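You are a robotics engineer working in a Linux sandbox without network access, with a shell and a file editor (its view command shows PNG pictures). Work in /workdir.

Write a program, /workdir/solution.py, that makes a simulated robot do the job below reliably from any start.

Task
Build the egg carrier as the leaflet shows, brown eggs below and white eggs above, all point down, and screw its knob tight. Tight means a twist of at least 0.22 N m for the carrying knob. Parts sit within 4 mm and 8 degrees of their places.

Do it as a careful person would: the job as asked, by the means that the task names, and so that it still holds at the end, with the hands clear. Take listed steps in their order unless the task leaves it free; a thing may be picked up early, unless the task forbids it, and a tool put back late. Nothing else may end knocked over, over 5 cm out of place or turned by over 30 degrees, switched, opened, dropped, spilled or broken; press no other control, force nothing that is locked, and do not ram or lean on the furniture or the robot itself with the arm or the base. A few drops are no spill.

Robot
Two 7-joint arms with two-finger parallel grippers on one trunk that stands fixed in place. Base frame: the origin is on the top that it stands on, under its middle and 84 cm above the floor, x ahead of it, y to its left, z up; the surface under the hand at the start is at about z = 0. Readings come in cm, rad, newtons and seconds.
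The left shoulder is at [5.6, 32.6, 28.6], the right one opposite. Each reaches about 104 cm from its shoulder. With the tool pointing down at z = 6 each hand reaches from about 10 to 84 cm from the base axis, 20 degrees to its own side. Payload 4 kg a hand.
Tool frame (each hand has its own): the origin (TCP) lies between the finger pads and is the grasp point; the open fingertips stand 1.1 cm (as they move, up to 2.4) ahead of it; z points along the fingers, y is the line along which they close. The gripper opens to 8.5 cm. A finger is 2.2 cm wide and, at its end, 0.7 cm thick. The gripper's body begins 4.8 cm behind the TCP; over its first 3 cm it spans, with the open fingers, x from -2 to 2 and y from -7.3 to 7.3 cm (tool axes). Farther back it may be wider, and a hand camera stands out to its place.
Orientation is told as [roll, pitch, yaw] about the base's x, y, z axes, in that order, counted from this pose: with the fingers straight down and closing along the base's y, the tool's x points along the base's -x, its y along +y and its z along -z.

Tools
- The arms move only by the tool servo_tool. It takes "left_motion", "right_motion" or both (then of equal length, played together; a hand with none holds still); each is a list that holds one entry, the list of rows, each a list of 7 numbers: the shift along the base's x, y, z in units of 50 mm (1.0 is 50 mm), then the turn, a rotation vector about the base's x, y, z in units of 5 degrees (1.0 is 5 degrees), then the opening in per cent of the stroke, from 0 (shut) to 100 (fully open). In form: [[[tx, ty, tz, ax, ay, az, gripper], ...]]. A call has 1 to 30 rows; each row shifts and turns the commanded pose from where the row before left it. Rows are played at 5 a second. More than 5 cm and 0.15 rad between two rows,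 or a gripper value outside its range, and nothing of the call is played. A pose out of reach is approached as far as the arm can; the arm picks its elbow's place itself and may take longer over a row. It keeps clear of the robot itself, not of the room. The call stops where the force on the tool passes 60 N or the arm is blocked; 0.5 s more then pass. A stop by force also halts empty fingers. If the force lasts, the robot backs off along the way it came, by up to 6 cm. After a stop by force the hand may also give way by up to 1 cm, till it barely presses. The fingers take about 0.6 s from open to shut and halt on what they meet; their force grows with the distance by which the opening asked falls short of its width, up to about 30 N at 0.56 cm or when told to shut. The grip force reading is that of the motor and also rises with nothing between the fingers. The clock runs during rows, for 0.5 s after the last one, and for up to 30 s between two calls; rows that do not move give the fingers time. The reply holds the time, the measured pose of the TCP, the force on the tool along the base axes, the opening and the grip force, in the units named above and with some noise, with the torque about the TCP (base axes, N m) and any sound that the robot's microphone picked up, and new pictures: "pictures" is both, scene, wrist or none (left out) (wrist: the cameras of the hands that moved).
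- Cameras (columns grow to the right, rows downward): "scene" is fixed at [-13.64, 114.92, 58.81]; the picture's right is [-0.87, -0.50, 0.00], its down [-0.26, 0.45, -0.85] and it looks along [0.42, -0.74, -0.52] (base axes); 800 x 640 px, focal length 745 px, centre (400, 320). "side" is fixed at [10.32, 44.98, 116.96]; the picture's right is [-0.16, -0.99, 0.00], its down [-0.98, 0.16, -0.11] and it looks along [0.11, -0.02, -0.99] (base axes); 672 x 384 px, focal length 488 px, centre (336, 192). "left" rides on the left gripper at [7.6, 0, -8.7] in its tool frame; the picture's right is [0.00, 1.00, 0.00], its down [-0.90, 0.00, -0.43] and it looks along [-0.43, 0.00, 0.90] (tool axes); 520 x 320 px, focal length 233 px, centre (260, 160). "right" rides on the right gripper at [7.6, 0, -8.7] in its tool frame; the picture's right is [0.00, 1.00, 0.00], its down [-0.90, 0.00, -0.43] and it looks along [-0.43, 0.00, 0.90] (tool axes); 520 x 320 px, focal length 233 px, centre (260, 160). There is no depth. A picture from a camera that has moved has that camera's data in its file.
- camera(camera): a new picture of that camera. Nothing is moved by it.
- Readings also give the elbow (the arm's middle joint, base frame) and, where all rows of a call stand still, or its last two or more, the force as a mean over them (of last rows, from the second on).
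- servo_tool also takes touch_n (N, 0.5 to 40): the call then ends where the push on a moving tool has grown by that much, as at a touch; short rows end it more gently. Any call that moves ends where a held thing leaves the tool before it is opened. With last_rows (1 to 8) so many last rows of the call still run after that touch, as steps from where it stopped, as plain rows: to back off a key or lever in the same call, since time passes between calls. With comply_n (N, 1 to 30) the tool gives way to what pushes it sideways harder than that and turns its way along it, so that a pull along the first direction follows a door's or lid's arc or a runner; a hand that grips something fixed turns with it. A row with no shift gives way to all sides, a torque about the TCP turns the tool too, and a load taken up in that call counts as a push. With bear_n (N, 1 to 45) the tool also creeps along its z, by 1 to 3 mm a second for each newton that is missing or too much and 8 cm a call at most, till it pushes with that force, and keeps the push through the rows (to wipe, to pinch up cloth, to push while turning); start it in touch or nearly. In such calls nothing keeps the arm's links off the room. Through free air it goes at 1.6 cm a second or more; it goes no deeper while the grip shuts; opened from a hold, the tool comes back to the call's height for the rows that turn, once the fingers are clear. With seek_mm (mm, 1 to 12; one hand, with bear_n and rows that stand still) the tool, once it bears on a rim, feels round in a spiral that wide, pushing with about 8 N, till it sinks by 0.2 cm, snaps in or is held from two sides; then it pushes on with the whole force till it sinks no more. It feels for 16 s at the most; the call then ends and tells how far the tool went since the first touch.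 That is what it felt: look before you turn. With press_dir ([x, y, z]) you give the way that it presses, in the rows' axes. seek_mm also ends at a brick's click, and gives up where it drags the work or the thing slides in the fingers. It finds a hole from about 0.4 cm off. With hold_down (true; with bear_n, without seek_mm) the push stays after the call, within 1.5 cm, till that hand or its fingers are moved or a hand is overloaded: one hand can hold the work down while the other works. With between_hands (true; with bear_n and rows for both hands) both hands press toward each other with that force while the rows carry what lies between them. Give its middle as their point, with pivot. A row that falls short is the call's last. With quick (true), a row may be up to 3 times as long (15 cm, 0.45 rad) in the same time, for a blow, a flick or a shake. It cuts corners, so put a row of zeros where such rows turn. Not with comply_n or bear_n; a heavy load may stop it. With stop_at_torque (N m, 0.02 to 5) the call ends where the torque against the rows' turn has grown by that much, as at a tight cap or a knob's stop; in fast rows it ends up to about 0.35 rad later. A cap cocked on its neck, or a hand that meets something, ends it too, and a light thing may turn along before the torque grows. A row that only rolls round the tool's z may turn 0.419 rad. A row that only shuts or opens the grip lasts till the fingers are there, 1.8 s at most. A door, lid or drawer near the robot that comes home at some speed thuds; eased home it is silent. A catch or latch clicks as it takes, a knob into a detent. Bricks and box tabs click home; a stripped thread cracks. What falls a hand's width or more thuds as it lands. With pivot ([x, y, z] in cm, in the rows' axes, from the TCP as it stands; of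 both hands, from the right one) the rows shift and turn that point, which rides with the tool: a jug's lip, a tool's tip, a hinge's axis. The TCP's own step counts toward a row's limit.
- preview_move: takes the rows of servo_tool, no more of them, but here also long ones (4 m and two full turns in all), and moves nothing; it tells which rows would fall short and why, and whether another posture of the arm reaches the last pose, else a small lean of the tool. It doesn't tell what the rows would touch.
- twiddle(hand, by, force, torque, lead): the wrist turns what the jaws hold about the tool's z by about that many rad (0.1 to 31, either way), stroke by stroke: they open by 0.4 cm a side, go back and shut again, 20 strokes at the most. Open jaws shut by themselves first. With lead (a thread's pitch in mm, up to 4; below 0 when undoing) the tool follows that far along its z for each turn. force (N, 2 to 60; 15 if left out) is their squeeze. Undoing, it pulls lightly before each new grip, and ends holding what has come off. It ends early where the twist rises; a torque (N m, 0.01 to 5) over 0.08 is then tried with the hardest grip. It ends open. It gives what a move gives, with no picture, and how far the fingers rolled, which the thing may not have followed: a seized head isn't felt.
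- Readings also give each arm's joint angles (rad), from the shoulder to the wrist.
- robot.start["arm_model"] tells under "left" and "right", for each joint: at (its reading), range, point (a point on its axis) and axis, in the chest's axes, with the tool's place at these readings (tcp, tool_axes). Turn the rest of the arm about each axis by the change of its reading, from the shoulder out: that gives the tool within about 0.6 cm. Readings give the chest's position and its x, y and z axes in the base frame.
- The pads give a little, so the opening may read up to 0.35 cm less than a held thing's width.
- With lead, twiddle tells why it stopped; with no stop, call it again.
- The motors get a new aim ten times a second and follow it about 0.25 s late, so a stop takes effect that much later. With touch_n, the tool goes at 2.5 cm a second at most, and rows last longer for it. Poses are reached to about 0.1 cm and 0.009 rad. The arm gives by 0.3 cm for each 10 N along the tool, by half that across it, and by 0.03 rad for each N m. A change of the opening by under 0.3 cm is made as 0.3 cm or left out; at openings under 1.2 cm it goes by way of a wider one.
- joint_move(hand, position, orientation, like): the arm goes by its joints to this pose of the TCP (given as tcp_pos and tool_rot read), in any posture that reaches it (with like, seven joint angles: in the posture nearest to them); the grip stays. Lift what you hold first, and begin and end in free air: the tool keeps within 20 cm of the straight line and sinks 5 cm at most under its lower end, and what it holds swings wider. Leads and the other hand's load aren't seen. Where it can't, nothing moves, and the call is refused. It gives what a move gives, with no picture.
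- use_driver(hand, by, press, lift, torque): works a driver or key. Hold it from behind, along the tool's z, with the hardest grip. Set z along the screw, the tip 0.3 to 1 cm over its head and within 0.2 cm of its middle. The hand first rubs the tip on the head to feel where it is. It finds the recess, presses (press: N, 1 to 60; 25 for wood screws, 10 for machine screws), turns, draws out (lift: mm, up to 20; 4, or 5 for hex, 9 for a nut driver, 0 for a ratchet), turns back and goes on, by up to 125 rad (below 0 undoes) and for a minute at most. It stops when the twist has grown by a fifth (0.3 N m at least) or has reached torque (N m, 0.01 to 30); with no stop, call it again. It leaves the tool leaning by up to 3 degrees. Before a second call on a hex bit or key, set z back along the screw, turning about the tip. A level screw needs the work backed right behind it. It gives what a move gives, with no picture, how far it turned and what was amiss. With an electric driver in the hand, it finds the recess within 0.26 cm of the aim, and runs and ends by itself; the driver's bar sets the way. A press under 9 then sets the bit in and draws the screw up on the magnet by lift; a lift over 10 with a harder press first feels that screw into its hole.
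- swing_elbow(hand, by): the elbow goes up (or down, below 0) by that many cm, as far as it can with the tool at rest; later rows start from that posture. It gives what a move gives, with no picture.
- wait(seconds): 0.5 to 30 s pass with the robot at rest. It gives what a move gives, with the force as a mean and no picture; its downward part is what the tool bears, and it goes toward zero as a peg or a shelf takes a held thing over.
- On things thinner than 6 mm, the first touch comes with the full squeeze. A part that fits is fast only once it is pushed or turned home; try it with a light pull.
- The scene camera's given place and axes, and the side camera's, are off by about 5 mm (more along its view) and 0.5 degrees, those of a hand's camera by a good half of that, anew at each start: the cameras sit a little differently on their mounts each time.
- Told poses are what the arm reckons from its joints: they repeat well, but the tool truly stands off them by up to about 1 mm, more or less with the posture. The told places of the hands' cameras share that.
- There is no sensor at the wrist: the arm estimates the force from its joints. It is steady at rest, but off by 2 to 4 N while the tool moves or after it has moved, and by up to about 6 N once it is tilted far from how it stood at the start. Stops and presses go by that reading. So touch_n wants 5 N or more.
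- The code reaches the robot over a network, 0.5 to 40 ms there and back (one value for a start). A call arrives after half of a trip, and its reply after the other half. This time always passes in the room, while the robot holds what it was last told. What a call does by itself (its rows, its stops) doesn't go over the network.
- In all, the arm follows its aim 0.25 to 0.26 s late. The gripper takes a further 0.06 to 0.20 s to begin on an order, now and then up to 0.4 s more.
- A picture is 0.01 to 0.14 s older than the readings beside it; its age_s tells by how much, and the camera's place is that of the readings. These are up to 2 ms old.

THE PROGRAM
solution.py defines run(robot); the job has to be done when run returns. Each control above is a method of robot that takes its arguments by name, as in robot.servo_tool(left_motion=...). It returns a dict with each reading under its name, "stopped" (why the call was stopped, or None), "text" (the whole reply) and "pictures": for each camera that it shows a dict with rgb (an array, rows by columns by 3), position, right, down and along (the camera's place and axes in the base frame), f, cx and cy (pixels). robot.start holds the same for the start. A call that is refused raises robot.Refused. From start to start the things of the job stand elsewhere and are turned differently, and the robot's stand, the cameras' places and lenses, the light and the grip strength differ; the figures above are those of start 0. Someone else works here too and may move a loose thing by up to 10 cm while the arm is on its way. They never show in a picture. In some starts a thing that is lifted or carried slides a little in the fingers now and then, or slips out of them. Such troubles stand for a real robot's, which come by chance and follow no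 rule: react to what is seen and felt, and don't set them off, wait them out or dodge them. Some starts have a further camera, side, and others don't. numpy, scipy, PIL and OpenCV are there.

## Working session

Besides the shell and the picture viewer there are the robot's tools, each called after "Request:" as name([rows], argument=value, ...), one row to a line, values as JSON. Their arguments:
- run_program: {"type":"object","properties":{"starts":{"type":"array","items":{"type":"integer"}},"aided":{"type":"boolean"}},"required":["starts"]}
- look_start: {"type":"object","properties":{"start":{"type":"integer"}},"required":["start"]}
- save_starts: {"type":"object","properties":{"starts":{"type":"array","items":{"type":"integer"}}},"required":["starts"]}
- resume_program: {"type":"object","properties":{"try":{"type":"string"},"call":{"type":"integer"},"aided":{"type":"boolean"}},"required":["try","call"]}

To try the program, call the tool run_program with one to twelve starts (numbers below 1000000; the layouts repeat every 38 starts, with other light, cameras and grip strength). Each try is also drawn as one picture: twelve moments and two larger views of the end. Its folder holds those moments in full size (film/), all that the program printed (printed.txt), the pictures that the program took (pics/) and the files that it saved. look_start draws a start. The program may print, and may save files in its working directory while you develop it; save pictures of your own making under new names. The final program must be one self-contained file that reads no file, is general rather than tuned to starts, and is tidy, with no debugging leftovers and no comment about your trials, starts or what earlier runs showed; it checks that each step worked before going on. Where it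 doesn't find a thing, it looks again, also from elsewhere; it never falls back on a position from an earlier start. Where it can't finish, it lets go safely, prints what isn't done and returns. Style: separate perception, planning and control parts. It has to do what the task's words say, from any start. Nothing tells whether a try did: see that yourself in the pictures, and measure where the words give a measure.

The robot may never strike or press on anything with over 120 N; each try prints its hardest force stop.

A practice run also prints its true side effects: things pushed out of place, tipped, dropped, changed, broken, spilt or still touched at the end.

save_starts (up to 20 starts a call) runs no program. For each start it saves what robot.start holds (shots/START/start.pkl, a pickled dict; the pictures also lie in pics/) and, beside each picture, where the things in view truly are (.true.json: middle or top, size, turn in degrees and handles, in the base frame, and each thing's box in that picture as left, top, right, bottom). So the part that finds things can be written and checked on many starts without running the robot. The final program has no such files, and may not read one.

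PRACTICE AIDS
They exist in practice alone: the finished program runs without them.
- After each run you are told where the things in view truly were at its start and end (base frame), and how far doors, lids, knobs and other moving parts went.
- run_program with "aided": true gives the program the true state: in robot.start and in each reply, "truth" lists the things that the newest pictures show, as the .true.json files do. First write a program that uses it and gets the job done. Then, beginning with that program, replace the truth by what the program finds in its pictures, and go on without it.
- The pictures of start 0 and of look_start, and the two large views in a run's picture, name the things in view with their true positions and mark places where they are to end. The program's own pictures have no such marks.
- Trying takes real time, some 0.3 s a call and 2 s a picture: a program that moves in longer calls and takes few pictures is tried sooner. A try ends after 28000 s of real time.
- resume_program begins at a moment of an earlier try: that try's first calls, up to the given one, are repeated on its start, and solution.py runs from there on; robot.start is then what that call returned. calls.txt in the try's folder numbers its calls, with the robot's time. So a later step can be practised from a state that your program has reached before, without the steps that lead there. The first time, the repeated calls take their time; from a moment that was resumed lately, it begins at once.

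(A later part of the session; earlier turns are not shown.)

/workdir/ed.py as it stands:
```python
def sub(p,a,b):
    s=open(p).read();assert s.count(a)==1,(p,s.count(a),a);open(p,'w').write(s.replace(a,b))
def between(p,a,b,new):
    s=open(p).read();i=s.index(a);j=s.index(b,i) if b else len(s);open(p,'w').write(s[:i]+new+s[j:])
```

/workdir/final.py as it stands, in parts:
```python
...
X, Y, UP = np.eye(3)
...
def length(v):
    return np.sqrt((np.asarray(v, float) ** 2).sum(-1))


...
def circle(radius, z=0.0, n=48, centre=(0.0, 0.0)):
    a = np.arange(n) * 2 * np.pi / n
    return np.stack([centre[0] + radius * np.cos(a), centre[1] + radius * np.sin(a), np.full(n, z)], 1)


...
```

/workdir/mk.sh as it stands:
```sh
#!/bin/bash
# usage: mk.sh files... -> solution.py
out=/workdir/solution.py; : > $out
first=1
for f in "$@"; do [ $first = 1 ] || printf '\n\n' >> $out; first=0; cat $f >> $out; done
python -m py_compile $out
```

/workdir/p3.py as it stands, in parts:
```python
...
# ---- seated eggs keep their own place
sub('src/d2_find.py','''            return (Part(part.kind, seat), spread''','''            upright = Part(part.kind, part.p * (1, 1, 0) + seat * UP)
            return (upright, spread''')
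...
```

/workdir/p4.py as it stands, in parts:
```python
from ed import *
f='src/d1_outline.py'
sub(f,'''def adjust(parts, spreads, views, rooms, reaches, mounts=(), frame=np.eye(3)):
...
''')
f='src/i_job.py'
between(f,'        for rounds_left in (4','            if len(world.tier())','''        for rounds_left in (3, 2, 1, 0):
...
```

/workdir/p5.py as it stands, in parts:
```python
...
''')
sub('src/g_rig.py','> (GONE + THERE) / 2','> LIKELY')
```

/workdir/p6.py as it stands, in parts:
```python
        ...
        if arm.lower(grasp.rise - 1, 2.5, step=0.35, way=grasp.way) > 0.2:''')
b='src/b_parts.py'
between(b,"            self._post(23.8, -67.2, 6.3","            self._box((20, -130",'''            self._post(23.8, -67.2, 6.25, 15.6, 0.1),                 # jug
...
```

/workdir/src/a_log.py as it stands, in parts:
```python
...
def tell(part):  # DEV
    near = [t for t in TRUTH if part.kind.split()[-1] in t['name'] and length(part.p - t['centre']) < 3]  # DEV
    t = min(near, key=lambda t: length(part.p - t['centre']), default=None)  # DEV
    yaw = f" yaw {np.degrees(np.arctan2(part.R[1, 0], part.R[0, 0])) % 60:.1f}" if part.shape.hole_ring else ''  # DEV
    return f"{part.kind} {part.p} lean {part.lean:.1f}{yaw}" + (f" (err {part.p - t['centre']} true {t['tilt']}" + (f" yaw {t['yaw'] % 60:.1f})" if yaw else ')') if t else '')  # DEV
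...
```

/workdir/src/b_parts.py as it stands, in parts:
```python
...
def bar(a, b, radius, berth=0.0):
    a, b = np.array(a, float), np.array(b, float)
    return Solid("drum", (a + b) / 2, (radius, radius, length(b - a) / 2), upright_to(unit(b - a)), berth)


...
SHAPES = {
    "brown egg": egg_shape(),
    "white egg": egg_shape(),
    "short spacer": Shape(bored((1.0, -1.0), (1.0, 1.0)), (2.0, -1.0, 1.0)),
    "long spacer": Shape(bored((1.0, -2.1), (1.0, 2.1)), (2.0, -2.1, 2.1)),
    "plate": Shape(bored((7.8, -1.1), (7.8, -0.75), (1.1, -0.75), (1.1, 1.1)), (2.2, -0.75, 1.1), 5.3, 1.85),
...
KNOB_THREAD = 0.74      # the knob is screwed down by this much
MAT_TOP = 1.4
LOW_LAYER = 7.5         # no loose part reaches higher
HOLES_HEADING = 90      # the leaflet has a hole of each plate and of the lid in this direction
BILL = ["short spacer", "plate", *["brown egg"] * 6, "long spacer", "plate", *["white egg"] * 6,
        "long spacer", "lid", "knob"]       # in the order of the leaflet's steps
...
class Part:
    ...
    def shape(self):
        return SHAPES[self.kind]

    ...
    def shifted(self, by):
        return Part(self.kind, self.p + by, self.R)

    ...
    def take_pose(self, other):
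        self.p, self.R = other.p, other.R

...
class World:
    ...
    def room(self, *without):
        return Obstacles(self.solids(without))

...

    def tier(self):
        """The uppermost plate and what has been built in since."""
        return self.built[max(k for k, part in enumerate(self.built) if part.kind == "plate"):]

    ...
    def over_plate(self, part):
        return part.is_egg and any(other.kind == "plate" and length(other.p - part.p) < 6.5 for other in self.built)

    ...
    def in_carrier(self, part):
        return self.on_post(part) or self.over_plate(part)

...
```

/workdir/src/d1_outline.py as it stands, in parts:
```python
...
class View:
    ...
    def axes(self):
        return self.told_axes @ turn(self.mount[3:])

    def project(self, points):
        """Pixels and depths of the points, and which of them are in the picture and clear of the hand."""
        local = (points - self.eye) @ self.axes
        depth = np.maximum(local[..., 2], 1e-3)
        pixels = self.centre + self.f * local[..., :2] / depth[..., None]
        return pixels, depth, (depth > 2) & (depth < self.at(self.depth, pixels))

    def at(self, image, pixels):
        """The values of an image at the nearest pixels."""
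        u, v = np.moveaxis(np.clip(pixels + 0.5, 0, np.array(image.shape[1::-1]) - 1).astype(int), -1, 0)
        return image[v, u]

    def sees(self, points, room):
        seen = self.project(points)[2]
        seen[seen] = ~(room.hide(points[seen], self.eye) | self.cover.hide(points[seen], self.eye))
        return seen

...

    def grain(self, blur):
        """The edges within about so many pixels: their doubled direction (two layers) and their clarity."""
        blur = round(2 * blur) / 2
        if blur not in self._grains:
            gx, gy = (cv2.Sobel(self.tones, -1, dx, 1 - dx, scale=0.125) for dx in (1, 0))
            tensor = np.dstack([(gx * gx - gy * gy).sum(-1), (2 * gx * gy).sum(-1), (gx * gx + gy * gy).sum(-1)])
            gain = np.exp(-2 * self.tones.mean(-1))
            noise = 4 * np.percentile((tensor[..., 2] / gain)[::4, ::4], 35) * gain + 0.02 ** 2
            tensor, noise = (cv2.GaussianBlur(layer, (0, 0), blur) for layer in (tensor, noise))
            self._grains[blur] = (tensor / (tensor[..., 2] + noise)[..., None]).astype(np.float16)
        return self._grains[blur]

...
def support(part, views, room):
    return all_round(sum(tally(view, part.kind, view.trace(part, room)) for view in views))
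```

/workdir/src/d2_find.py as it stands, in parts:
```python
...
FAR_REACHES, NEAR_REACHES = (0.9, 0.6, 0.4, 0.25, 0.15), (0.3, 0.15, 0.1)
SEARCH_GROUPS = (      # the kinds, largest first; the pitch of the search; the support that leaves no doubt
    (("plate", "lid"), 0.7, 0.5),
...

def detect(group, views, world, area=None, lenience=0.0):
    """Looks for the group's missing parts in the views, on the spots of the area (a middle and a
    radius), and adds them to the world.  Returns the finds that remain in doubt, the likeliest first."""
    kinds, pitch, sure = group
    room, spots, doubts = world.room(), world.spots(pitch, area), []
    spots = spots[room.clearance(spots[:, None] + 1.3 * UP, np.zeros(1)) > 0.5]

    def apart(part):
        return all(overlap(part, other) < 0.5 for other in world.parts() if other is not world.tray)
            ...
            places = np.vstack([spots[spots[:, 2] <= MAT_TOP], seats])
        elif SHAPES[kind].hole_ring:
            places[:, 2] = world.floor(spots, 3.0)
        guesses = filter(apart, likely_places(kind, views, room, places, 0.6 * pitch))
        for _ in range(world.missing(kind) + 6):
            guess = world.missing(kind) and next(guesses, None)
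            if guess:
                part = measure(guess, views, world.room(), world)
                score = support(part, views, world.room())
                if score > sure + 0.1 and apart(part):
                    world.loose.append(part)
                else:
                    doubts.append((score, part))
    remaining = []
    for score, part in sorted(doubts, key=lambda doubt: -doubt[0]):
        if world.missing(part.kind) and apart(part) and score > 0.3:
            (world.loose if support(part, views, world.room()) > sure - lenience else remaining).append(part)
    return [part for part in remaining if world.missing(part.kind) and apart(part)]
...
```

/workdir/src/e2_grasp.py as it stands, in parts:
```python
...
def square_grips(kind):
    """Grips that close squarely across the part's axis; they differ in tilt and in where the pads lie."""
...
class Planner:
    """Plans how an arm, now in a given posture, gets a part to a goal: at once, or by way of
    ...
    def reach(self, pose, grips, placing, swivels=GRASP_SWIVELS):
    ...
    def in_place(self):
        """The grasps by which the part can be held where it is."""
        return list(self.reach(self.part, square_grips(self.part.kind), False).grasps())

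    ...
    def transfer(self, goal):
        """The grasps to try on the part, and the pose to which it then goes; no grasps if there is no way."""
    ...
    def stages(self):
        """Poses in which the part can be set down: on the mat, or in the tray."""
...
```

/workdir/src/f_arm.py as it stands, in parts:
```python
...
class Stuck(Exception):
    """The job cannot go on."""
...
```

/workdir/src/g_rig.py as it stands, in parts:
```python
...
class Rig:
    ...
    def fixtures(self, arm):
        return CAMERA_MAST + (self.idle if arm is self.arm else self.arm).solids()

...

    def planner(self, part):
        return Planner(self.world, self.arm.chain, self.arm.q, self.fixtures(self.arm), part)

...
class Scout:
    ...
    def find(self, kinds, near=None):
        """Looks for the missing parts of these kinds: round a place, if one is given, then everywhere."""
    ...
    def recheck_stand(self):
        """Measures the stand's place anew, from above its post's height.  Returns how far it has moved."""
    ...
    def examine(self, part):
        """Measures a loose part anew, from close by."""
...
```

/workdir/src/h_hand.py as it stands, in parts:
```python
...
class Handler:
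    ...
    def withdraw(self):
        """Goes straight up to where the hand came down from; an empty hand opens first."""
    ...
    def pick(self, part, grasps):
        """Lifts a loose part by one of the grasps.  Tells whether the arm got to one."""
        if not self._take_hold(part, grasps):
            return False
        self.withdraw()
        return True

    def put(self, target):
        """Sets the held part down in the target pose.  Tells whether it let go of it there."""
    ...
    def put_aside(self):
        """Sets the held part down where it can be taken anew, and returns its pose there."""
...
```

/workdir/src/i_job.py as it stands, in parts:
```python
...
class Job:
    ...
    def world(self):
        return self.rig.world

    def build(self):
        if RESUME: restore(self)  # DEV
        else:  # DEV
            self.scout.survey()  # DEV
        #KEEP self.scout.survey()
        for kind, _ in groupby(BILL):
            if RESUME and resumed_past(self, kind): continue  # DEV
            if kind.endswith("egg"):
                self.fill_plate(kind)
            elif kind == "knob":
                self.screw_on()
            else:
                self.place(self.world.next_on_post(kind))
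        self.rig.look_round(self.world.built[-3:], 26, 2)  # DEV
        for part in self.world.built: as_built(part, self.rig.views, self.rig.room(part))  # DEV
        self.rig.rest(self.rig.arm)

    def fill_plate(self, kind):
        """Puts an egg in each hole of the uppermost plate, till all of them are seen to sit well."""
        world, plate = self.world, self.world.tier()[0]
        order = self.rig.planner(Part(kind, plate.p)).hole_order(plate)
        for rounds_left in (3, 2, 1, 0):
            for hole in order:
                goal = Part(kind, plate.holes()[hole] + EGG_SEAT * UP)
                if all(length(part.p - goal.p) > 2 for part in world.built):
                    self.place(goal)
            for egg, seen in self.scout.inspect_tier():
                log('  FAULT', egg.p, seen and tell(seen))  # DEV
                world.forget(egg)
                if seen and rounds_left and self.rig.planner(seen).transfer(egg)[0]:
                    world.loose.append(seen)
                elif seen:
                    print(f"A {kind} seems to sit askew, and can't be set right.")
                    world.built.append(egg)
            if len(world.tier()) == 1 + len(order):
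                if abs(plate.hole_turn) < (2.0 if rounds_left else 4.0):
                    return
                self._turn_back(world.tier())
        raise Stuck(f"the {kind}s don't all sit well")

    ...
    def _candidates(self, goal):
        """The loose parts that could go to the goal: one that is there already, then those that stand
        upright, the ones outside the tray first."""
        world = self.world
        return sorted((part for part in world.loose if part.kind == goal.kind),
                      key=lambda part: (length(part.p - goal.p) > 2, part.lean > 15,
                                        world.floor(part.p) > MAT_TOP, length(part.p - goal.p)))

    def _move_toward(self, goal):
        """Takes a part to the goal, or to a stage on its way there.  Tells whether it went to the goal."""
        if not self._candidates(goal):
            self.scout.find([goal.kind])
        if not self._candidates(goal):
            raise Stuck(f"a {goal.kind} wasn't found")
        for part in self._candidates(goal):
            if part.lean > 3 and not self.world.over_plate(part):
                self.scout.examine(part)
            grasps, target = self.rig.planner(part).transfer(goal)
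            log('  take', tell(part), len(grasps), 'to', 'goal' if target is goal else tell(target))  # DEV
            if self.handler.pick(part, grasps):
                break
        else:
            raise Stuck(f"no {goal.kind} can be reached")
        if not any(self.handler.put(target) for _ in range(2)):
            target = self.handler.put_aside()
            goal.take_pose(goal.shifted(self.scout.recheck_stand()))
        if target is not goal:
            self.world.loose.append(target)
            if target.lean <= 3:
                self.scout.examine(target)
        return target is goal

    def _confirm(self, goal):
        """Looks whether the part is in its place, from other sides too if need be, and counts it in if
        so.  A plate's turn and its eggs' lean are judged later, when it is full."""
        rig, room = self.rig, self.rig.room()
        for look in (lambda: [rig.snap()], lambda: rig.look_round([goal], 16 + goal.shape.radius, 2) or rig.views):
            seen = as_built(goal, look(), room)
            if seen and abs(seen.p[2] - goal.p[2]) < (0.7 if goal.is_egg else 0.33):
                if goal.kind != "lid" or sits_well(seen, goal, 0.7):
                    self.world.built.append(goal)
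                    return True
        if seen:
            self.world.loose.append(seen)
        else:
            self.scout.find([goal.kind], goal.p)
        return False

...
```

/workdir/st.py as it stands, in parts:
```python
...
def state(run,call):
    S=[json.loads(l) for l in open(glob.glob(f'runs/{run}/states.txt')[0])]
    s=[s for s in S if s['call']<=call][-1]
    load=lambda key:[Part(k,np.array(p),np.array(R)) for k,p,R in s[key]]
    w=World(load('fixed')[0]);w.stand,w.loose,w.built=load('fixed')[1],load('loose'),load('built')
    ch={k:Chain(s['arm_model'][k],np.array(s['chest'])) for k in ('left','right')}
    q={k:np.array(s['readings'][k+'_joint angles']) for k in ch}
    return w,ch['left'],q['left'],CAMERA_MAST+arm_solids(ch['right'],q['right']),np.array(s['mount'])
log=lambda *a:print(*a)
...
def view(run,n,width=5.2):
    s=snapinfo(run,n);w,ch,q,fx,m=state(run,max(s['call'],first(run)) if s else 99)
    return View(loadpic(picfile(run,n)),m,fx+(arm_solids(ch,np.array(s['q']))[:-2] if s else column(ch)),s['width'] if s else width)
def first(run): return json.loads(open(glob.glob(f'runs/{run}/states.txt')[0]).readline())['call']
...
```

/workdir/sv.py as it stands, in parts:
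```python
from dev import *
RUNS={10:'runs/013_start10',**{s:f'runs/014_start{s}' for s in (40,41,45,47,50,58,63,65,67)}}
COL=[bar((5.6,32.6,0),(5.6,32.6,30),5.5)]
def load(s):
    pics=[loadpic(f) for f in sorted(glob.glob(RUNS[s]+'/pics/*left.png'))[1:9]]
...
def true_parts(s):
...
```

```bash
cd /workdir && python - <<'E'
from ed import *
sub('src/d1_outline.py','''    def grain(self, blur):''','''    def shade(self, part):
        """How bright a part's face is against the picture as a whole."""
        face = self.project(part.p + circle(0.5 * part.shape.radius, n=6) @ self.axes.T)[0]
        return np.median(self.at(self.hsv, face)[:, 2]) / np.median(self.hsv[::4, ::4, 2])

    def grain(self, blur):''')
sub('src/d2_find.py','''def detect(group, views''','''def too_dark(part, views, room):
    """Whether what fits as a white egg is a dark thing, which may have much the same outline and greys."""
    shades = [view.shade(part) for view in views if view.sees(part.p[None], room)[0]]
    return part.kind == "white egg" and bool(shades) and np.median(shades) < DARK


def detect(group, views''')
sub('src/d2_find.py','''                score = support(part, views, world.room())
''','''                score = 0.0 if too_dark(part, views, world.room()) else support(part, views, world.room())
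''')
sub('src/d2_find.py','''SEARCH_GROUPS = (''','''DARK = 0.68            # a shade between those of the knob and of a white egg
SEARCH_GROUPS = (''')
E
./mk.sh src/*.py; cat > t54.py <<'E'
from st import *
res={}
for run in sorted(glob.glob('runs/02[345]*')):
    run=run[5:]
    try: w,ch,q,fx,m=state(run,first(run))
    except Exception as e: continue
    vs=[view(run,s['n']) for s in map(json.loads,open(f'runs/{run}/snaps.txt')) if s['call']<=first(run)]
    for p in w.loose:
        if p.kind in('white egg','knob'):
            sh=[v.shade(p) for v in vs if v.sees(p.p[None],w.room(p))[0]]
            res.setdefault(p.kind,[]).append((round(float(np.median(sh)),2),len(sh),run[-3:]))
for k,v in res.items(): v.sort();print(k,v[:6],v[-5:])
run='025_start228';w,ch,q,fx,m=state(run,first(run))
vs=[view(run,s['n']) for s in map(json.loads,open(f'runs/{run}/snaps.txt')) if s['call']<=first(run)]
w.loose=[]
for g in SEARCH_GROUPS: print('doubts',[(d.kind,d.p) for d in detect(g,vs,w)])
for p in w.loose: print(p.kind,p.p,round(p.lean),support(p,vs,w.room(p)).round(2))
E
python t54.py
```

```text
white egg [(0.39, 7, '228'), (1.04, 3, '171'), (1.1, 3, '229'), (1.12, 5, '245'), (1.19, 6, '245'), (1.22, 5, '212')] [(1.61, 5, '155'), (1.66, 4, '205'), (1.66, 5, '160'), (1.67, 3, '155'), (1.69, 6, '223')]
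knob [(0.26, 4, '179'), (0.26, 5, '171'), (0.27, 7, '208'), (0.28, 2, '189'), (0.28, 2, '215'), (0.29, 2, '203')] [(0.41, 8, '221'), (0.42, 4, '223'), (0.43, 7, '237'), (0.45, 6, '238'), (0.48, 4, '183')]
doubts []
doubts []
doubts []
plate [38.54 16.59  2.45] 0 0.88
plate [26.54 -6.6   2.48] 0 0.83
lid [31.91 37.41  2.48] 0 0.81
brown egg [ 9.3  72.69  2.36] 118 0.81
brown egg [29.99 70.93  4.66] 0 0.72
brown egg [29.99 76.96  4.64] 0 0.69
brown egg [23.96 76.93  4.67] 0 0.68
brown egg [23.98 64.9   4.66] 0 0.67
brown egg [29.99 64.91  4.67] 0 0.68
white egg [41.96 70.93  4.69] 0 0.9
white egg [35.97 76.95  4.67] 0 0.9
white egg [35.96 64.92  4.7 ] 0 0.9
white egg [41.98 76.96  4.68] 0 0.88
white egg [37.8  50.91  4.25] 0 0.77
white egg [46.43 51.23  4.25] 0 0.6
knob [23.92 13.5   3.16] 0 0.79
long spacer [36.28 58.62  3.49] 0 0.75
long spacer [27.29 22.78  3.46] 0 0.71
short spacer [15.57 44.    0.99] 90 0.6
```

```bash
cd /workdir && grep -n "== PLACE" runs/025_start215/log.txt | cut -c1-100; tail -12 runs/025_start215/log.txt | cut -c1-200; cat > t55.py <<'E'
from st import *
import time
run='025_start215'
S=[json.loads(l) for l in open(f'runs/{run}/states.txt')]
seen=set()
for s in S:
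    if len(s['built']) in seen: continue
    seen.add(len(s['built']))
    w,ch,q,fx,m=state(run,s['call'])
    for p in w.loose:
        if p.kind=='long spacer' and p.lean>15:
            pl=Planner(w,ch,q,fx,p);r=pl.reach(p,square_grips(p.kind),False)
            print(len(w.built),p.p,p.axis,np.isfinite(r.costs).sum(),r.costs.min().round(1))
E
python t55.py
```

```text
25:[62 p10 t106 c36] == PLACE short spacer [26.91 51.55  3.61]
34:[88 p15 t178 c42] == PLACE short spacer [26.91 51.55  3.61]
49:[112 p20 t220 c46] == PLACE plate [26.91 51.55  5.71]
66:[144 p25 t276 c50] == PLACE brown egg [22.32 48.9   6.16]
77:[165 p29 t308 c52] == PLACE brown egg [31.51 54.19  6.16]
90:[183 p33 t330 c54] == PLACE brown egg [26.91 56.85  6.16]
103:[199 p37 t353 c56] == PLACE brown egg [26.91 46.25  6.16]
115:[217 p41 t380 c58] == PLACE brown egg [22.29 54.15  6.16]
127:[240 p45 t414 c59] == PLACE brown egg [31.5  48.9   6.16]
146:[285 p53 t486 c64] == PLACE long spacer [26.91 51.55  8.91]
161:[309 p58 t527 c69] == PLACE plate [26.91 51.55 12.11]
177:[334 p63 t564 c73] == PLACE white egg [22.32 48.9  12.56]
189:[358 p67 t605 c75] == PLACE white egg [31.51 54.19 12.56]
201:[376 p71 t634 c77] == PLACE white egg [26.97 56.85 12.56]
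214:[391 p75 t655 c79] == PLACE white egg [26.91 46.25 12.56]
226:[411 p79 t687 c80] == PLACE white egg [22.34 54.23 12.56]
239:[434 p83 t721 c82] == PLACE white egg [31.5  48.9  12.56]
258:[477 p91 t789 c87] == PLACE long spacer [26.91 51.55 15.31]
[454 p87 t750 c83]   built white egg [31.43 48.72 12.67] lean 5.3 (err [-0.17 -0.08  0.27] true 1) off [-0.05 -0.13  0.11] presence 0.92 1
[477 p91 t789 c87]   on post plate [26.89 51.53 12.06] lean 0.2 yaw 29.1 (err [-0.11  0.03 -0.04] true 0 yaw 29.0) misfits [0.26 0.81 0.82]
[477 p91 t789 c87]   in hole white egg [22.26 48.96 12.54] lean 1.9 (err [-0.14  0.06  0.04] true 1) off [-0.02 -0.01 -0.02] presence 0.91 4
[477 p91 t789 c87]   in hole white egg [31.51 54.1  12.5 ] lean 1.0 (err [-0.09  0.    0.1 ] true 1) off [-0.03 -0.03 -0.06] presence 0.8 4
[477 p91 t789 c87]   in hole white egg [26.96 56.81 12.56] lean 2.0 (err [-0.14  0.01  0.06] true 0) off [-0.03 -0.04  0.  ] presence 0.92 4
[477 p91 t789 c87]   in hole white egg [26.82 46.22 12.51] lean 1.2 (err [-0.08  0.02  0.01] true 1) off [-0.01 -0.03 -0.05] presence 0.86 4
[477 p91 t789 c87]   in hole white egg [22.32 54.26 12.59] lean 3.3 (err [-0.08  0.06  0.19] true 1) off [-0.05 -0.02  0.03] presence 0.93 4
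[477 p91 t789 c87]   in hole white egg [31.44 48.8  12.47] lean 0.3 (err [-0.16  0.    0.07] true 1) off [-0.02 -0.03 -0.09] presence 0.79 4
[477 p91 t789 c87] == PLACE long spacer [26.91 51.55 15.31]
[491 p93 t813 c89]   examined long spacer [15.75 41.58  1.  ] lean 90.0 (err [-0.05 -0.02 -0.  ] true 90) was [15.68 41.62  1.  ] 89.98 presence 0.72 misfit 0.32
[491 p93 t813 c102]   options [inf]
[491 p93 t813 c102]   take long spacer [15.75 41.58  1.  ] lean 90.0 (err [-0.05 -0.02 -0.  ] true 90) 0 to goal
0 [15.68 41.62  1.  ] [ 1.   -0.01  0.  ] 32 2.8
1 [15.68 41.62  1.  ] [ 1.   -0.01  0.  ] 32 2.8
2 [15.68 41.62  1.  ] [ 1.   -0.01  0.  ] 16 3.8
3 [15.68 41.62  1.  ] [ 1.   -0.01  0.  ] 4 5.6
4 [15.68 41.62  1.  ] [ 1.   -0.01  0.  ] 4 5.7
5 [15.68 41.62  1.  ] [ 1.   -0.01  0.  ] 4 5.7
6 [15.68 41.62  1.  ] [ 1.   -0.01  0.  ] 4 5.8
7 [15.68 41.62  1.  ] [ 1.   -0.01  0.  ] 4 5.7
8 [15.68 41.62  1.  ] [ 1.   -0.01  0.  ] 4 5.4
9 [15.68 41.62  1.  ] [ 1.   -0.01  0.  ] 4 5.5
10 [15.68 41.62  1.  ] [ 1.   -0.01  0.  ] 0 inf
11 [15.68 41.62  1.  ] [ 1.   -0.01  0.  ] 0 inf
12 [15.68 41.62  1.  ] [ 1.   -0.01  0.  ] 0 inf
13 [15.68 41.62  1.  ] [ 1.   -0.01  0.  ] 0 inf
14 [15.68 41.62  1.  ] [ 1.   -0.01  0.  ] 0 inf
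15 [15.68 41.62  1.  ] [ 1.   -0.01  0.  ] 0 inf
16 [15.68 41.62  1.  ] [ 1.   -0.01  0.  ] 0 inf
```

```bash
cd /workdir && cat > t56.py <<'E'
from st import *
import time
done=set()
for run in sorted(glob.glob('runs/02[1345]*'),reverse=True):
    run=run[5:];lay=int(run.split('start')[1])%38
    if lay in done: continue
    try: w,ch,q,fx,m=state(run,first(run))
    except Exception as e: continue
    done.add(lay);t0=time.time();out=[]
    for p in w.loose:
        if length((p.p-w.stand.p)[:2])<24 and p.kind!='short spacer':
            c=[]
            for top in (None,9.1,15.5):
                env=[] if top is None else [bar(w.stand.p,w.stand.p*(1,1,0)+top*UP,7.8,0.2)]
                r=Planner(w,ch,q,fx+env,p).reach(p,square_grips(p.kind),False);c.append(r.costs.min().round(1))
            if c[2]>c[0]+1.5: out.append(f'{p.kind} {(p.p-w.stand.p)[:2].round()} {p.lean:.0f} {np.array(c)}')
    print(lay,run,round(time.time()-t0),out,flush=True)
print(sorted(set(range(38))-done))
E
python t56.py
```

```text
20 025_start248 24 []
17 025_start245 33 []
13 025_start241 17 []
10 025_start238 16 []
9 025_start237 28 []
7 025_start235 19 []
2 025_start230 23 []
1 025_start229 30 []
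0 025_start228 18 ['white egg [11. -1.] 0 [1.2 3.7 4.4]']
34 025_start224 18 []
31 025_start221 17 []
25 025_start215 19 ['long spacer [-11. -10.] 90 [2.8 inf inf]']
33 024_start223 29 []
30 024_start220 25 []
28 024_start218 33 []
24 024_start214 39 []
22 024_start212 20 []
18 024_start208 22 []
16 024_start206 28 []
15 024_start205 30 []
11 024_start201 27 []
6 024_start196 19 []
5 024_start195 17 []
37 023_start189 15 []
Still running in the background as job /tmp/bash_jobs.1000/d410f060b50b (pid 10964).
```

```bash
sleep 120; cat /tmp/bash_jobs.1000/d410f060b50b/stdout | tail -16
```

```text
28 024_start218 33 []
24 024_start214 39 []
22 024_start212 20 []
18 024_start208 22 []
16 024_start206 28 []
15 024_start205 30 []
11 024_start201 27 []
6 024_start196 19 []
5 024_start195 17 []
37 023_start189 15 []
36 023_start188 23 ['white egg [10. -2.] 0 [1.6 inf inf]']
35 023_start187 29 []
27 023_start179 21 []
26 023_start178 24 []
23 023_start175 24 []
21 023_start173 16 []
```

```bash
cd /workdir && grep -n -E "^\[62|\] +(white|brown|knob|lid|plate|long|short|stand|tray)" runs/023_start188/log.txt | head -24 | cut -c1-130; grep -n -A11 "== PLACE white egg" runs/023_start188/log.txt | head -14 | cut -c1-200; sleep 45; cat /tmp/bash_jobs.1000/d410f060b50b/stdout | tail -10
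```

```text
1:[0 p0 t0 c1] tray [(0.53, array([32.84, 61.09,  2.41])), (0.33, array([33.08, 60.9 ,  2.4 ])), (0.31, array([32.88, 60.42,  2.4 
4:[53 p10 t86 c33]     tray [33.11 60.8   2.32] lean 0.4 0.83
5:[53 p10 t86 c33]     stand [27.07 41.51  2.01] lean 0.1 0.81
6:[53 p10 t86 c33]     plate [39.48  0.37  2.41] lean 0.1 yaw 33.3 (err [ 0.08 -0.13 -0.09] true 0 yaw 33.0) 0.82
7:[53 p10 t86 c33]     plate [ 18.58 -10.99   2.43] lean 0.4 yaw 33.7 (err [-0.02 -0.19 -0.07] true 0 yaw 34.0) 0.81
8:[53 p10 t86 c33]     lid [32.19 26.05  2.46] lean 0.0 yaw 28.9 0.82
9:[53 p10 t86 c33]     brown egg [30.06 66.86  4.58] lean 0.1 (err [ 0.06  0.06 -0.02] true 0) 0.76
10:[53 p10 t86 c33]     brown egg [30.09 60.85  4.53] lean 0.1 (err [ 0.09  0.05 -0.07] true 0) 0.72
11:[53 p10 t86 c33]     brown egg [30.09 54.81  4.52] lean 0.0 (err [ 0.09  0.01 -0.08] true 0) 0.7
12:[53 p10 t86 c33]     brown egg [24.09 54.81  4.5 ] lean 0.1 (err [ 0.09  0.01 -0.1 ] true 0) 0.71
13:[53 p10 t86 c34]     brown egg [24.06 66.83  4.58] lean 0.1 (err [ 0.06  0.03 -0.02] true 0) 0.7
14:[53 p10 t86 c34]     brown egg [24.07 60.84  4.55] lean 0.2 (err [ 0.07  0.04 -0.05] true 0) 0.68
15:[53 p10 t86 c34]     white egg [52.9  54.14  2.16] lean 80.5 (err [ 0.1  -0.06  0.06] true 82) 0.93
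16:[53 p10 t86 c34]     white egg [37.39 39.7   4.23] lean 0.0 (err [ 0.09 -0.    0.03] true 0) 0.86
17:[53 p10 t86 c34]     white egg [37.28 47.6   4.23] lean 0.0 (err [0.08 0.   0.03] true 0) 0.77
18:[53 p10 t86 c34]     white egg [45.02 43.78  4.23] lean 0.0 (err [ 0.12 -0.02  0.03] true 0) 0.74
19:[53 p10 t86 c34]     white egg [36.09 66.84  4.58] lean 0.1 (err [ 0.09  0.04 -0.02] true 0) 0.84
20:[53 p10 t86 c34]     white egg [42.08 66.83  4.58] lean 0.1 (err [ 0.08  0.03 -0.02] true 0) 0.76
21:[53 p10 t86 c34]     long spacer [21.65 23.46  3.48] lean 0.0 (err [ 0.05 -0.04 -0.02] true 0) 0.75
22:[53 p10 t86 c34]     long spacer [22.62  2.97  3.48] lean 0.0 0.72
23:[53 p10 t86 c34]     short spacer [47.89 18.86  2.38] lean 0.0 (err [ 0.09 -0.04 -0.02] true 0) 0.64
24:[53 p10 t86 c34]     knob [ 44.32 -11.25   3.19] lean 0.0 0.59
32:[72 p13 t147 c37]   stand 0.83
47:[109 p18 t215 c39]   stand 0.5
174:[358 p68 t596 c76] == PLACE white egg [22.48 38.86 12.56]
175-[358 p68 t596 c83]   options [7.54]
176-[358 p68 t596 c83]   take white egg [37.39 39.7   4.23] lean 0.0 (err [ 0.09 -0.    0.03] true 0) 2 to goal
177-[366 p69 t616 c84]   locate white egg [37.28 39.73  4.25] lean 0.0 (err [-0.02  0.03  0.05] true 0) moved [-0.11  0.03  0.02] presence 0.93
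178-[369 p70 t621 c84]   locate white egg [37.23 39.71  4.26] lean 0.0 (err [-0.07  0.01  0.06] true 0) moved [-0.05 -0.02  0.01] presence 0.84
179-[370 p70 t622 c84]   gripped 4.25 tool lean 52.71 q [ 0.89  1.43  1.3   1.67 -0.52  1.43 -1.82]
180-[376 p71 t630 c84]   in hand white egg [22.51 38.89 19.45] lean 3.1 (err [ 0.01 -0.01 -0.05] true 1) slid [-0.07 -0.02  0.05] [ 2.9  -1.    0.07] presence 0.8 misfit 0.22
181-[376 p71 t630 c85]   stand 0.79
182-[376 p71 t630 c85]   on post plate [27.01 41.51 12.1 ] lean 0.5 yaw 29.6 (err [ 0.01 -0.09 -0.  ] true 0 yaw 30.0) misfits [0.26 0.64 0.67]
183-[376 p71 t630 c85]   hover tool lean 53.78 q [ 1.2   0.53  0.88  2.23  0.27  1.22 -2.46]
184-[381 p72 t638 c85]   built white egg [22.45 38.84 12.18] lean 3.3 (err [ 0.05 -0.06 -0.02] true 1) off [-0.01 -0.05 -0.37] presence 0.88 1
185:[381 p72 t638 c85] == PLACE white egg [31.68 44.13 12.56]
186-[381 p72 t638 c86]   options [4.4]
187-[381 p72 t638 c86]   take white egg [37.28 47.6   4.23] lean 0.0 (err [0.08 0.   0.03] true 0) 4 to goal
5 024_start195 17 []
37 023_start189 15 []
36 023_start188 23 ['white egg [10. -2.] 0 [1.6 inf inf]']
35 023_start187 29 []
27 023_start179 21 []
26 023_start178 24 []
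23 023_start175 24 []
21 023_start173 16 []
19 023_start171 20 []
8 023_start160 30 []
```

```bash
cd /workdir && cat /tmp/bash_jobs.1000/d410f060b50b/stdout | tail -9; python - <<'E'
from ed import *
sub('src/b_parts.py','''    def tier(self):''','''    def full_carrier(self):
        """The room that the carrier takes up once both of its plates are filled."""
        return bar(self.stand.p, self.stand.p + UPPER_EGGS_TOP * UP, SHAPES["plate"].radius, 0.2)

    def tier(self):''')
sub('src/b_parts.py','''MAT_TOP = 1.4
''','''UPPER_EGGS_TOP = 13.5   # above the middle of the stand's foot
MAT_TOP = 1.4
''')
sub('src/g_rig.py','''    def planner(self, part):
        return Planner(self.world, self.arm.chain, self.arm.q, self.fixtures(self.arm), part)''','''    def planner(self, part, *solids):
        """A planner for the part, which keeps clear of these solids too."""
        return Planner(self.world, self.arm.chain, self.arm.q, self.fixtures(self.arm) + list(solids), part)''')
p='src/i_job.py'
sub(p,'''            if kind.endswith("egg"):
                self.fill_plate(kind)
''','''            if kind == "plate":
                self.clear_way()
            if kind.endswith("egg"):
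                self.fill_plate(kind)
''')
sub(p,'''    def fill_plate(self, kind):''','''    def clear_way(self):
        """Moves the loose parts that the growing carrier would shut in to the open, while they can be reached."""
        world = self.world
        for part in [part for part in world.loose if length(part.p - world.stand.p) < 20]:
            later = self.rig.planner(part, world.full_carrier())
            if part in world.loose and not later.in_place():
                log('== CLEAR WAY', tell(part))  # DEV
                try:
                    self._carry(part, min(later.stages(), key=lambda stage: stage.lean))
                except Lost as loss:
                    log('  LOST', loss.place)  # DEV
                    self.handler.withdraw()
                    self.scout.find(BILL, loss.place)

    def fill_plate(self, kind):''')
between(p,'''        for part in self._candidates(goal):
            if part.lean > 3''','''    def _confirm''','''        for part in self._candidates(goal):
            target = self._carry(part, goal)
            if target:
                return target is goal
        raise Stuck(f"no {goal.kind} can be reached")

    def _carry(self, part, goal):
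        """Takes this part toward the goal.  Returns the pose in which it was set down; None if it can't be reached."""
        if part.lean > 3 and not self.world.over_plate(part):
            self.scout.examine(part)
        grasps, target = self.rig.planner(part).transfer(goal)
        log('  take', tell(part), len(grasps), 'to', 'goal' if target is goal else tell(target))  # DEV
        if not self.handler.pick(part, grasps):
            return None
        if not any(self.handler.put(target) for _ in range(2)):
            target = self.handler.put_aside()
            goal.take_pose(goal.shifted(self.scout.recheck_stand()))
        if not self.world.in_carrier(target):
            self.world.loose.append(target)
            if target.lean <= 3:
                self.scout.examine(target)
        return target

''')
E
./mk.sh src/*.py; cat > t57.py <<'E'
from st import *
import time
for run in ('025_start215','023_start188','025_start228'):
    S=[json.loads(l) for l in open(f'runs/{run}/states.txt')];s=[s for s in S if len(s['built'])==1][0]
    w,ch,q,fx,m=state(run,s['call']);t0=time.time()
    for p in [p for p in w.loose if length(p.p-w.stand.p)<20]:
        later=Planner(w,ch,q,fx+[w.full_carrier()],p)
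        if not later.in_place():
            g=min(later.stages(),key=lambda s:s.lean);gs,t=Planner(w,ch,q,fx,p).transfer(g)
            print(run,p.kind,p.p,'->',g.p,g.lean,len(gs),t.p,t.lean)
    print(time.time()-t0)
E
python t57.py
```

```text
36 023_start188 23 ['white egg [10. -2.] 0 [1.6 inf inf]']
35 023_start187 29 []
27 023_start179 21 []
26 023_start178 24 []
23 023_start175 24 []
21 023_start173 16 []
19 023_start171 20 []
8 023_start160 30 []
3 023_start155 20 []
025_start215 long spacer [15.68 41.62  1.  ] -> [31.95  3.06  3.5 ] 0.0 4 [31.95  3.06  3.5 ] 0.0
6.165174722671509
023_start188 white egg [37.39 39.7   4.23] -> [42.11 54.79  4.47] 0.0 4 [42.11 54.79  4.47] 0.0
8.571243524551392
5.853335618972778
```

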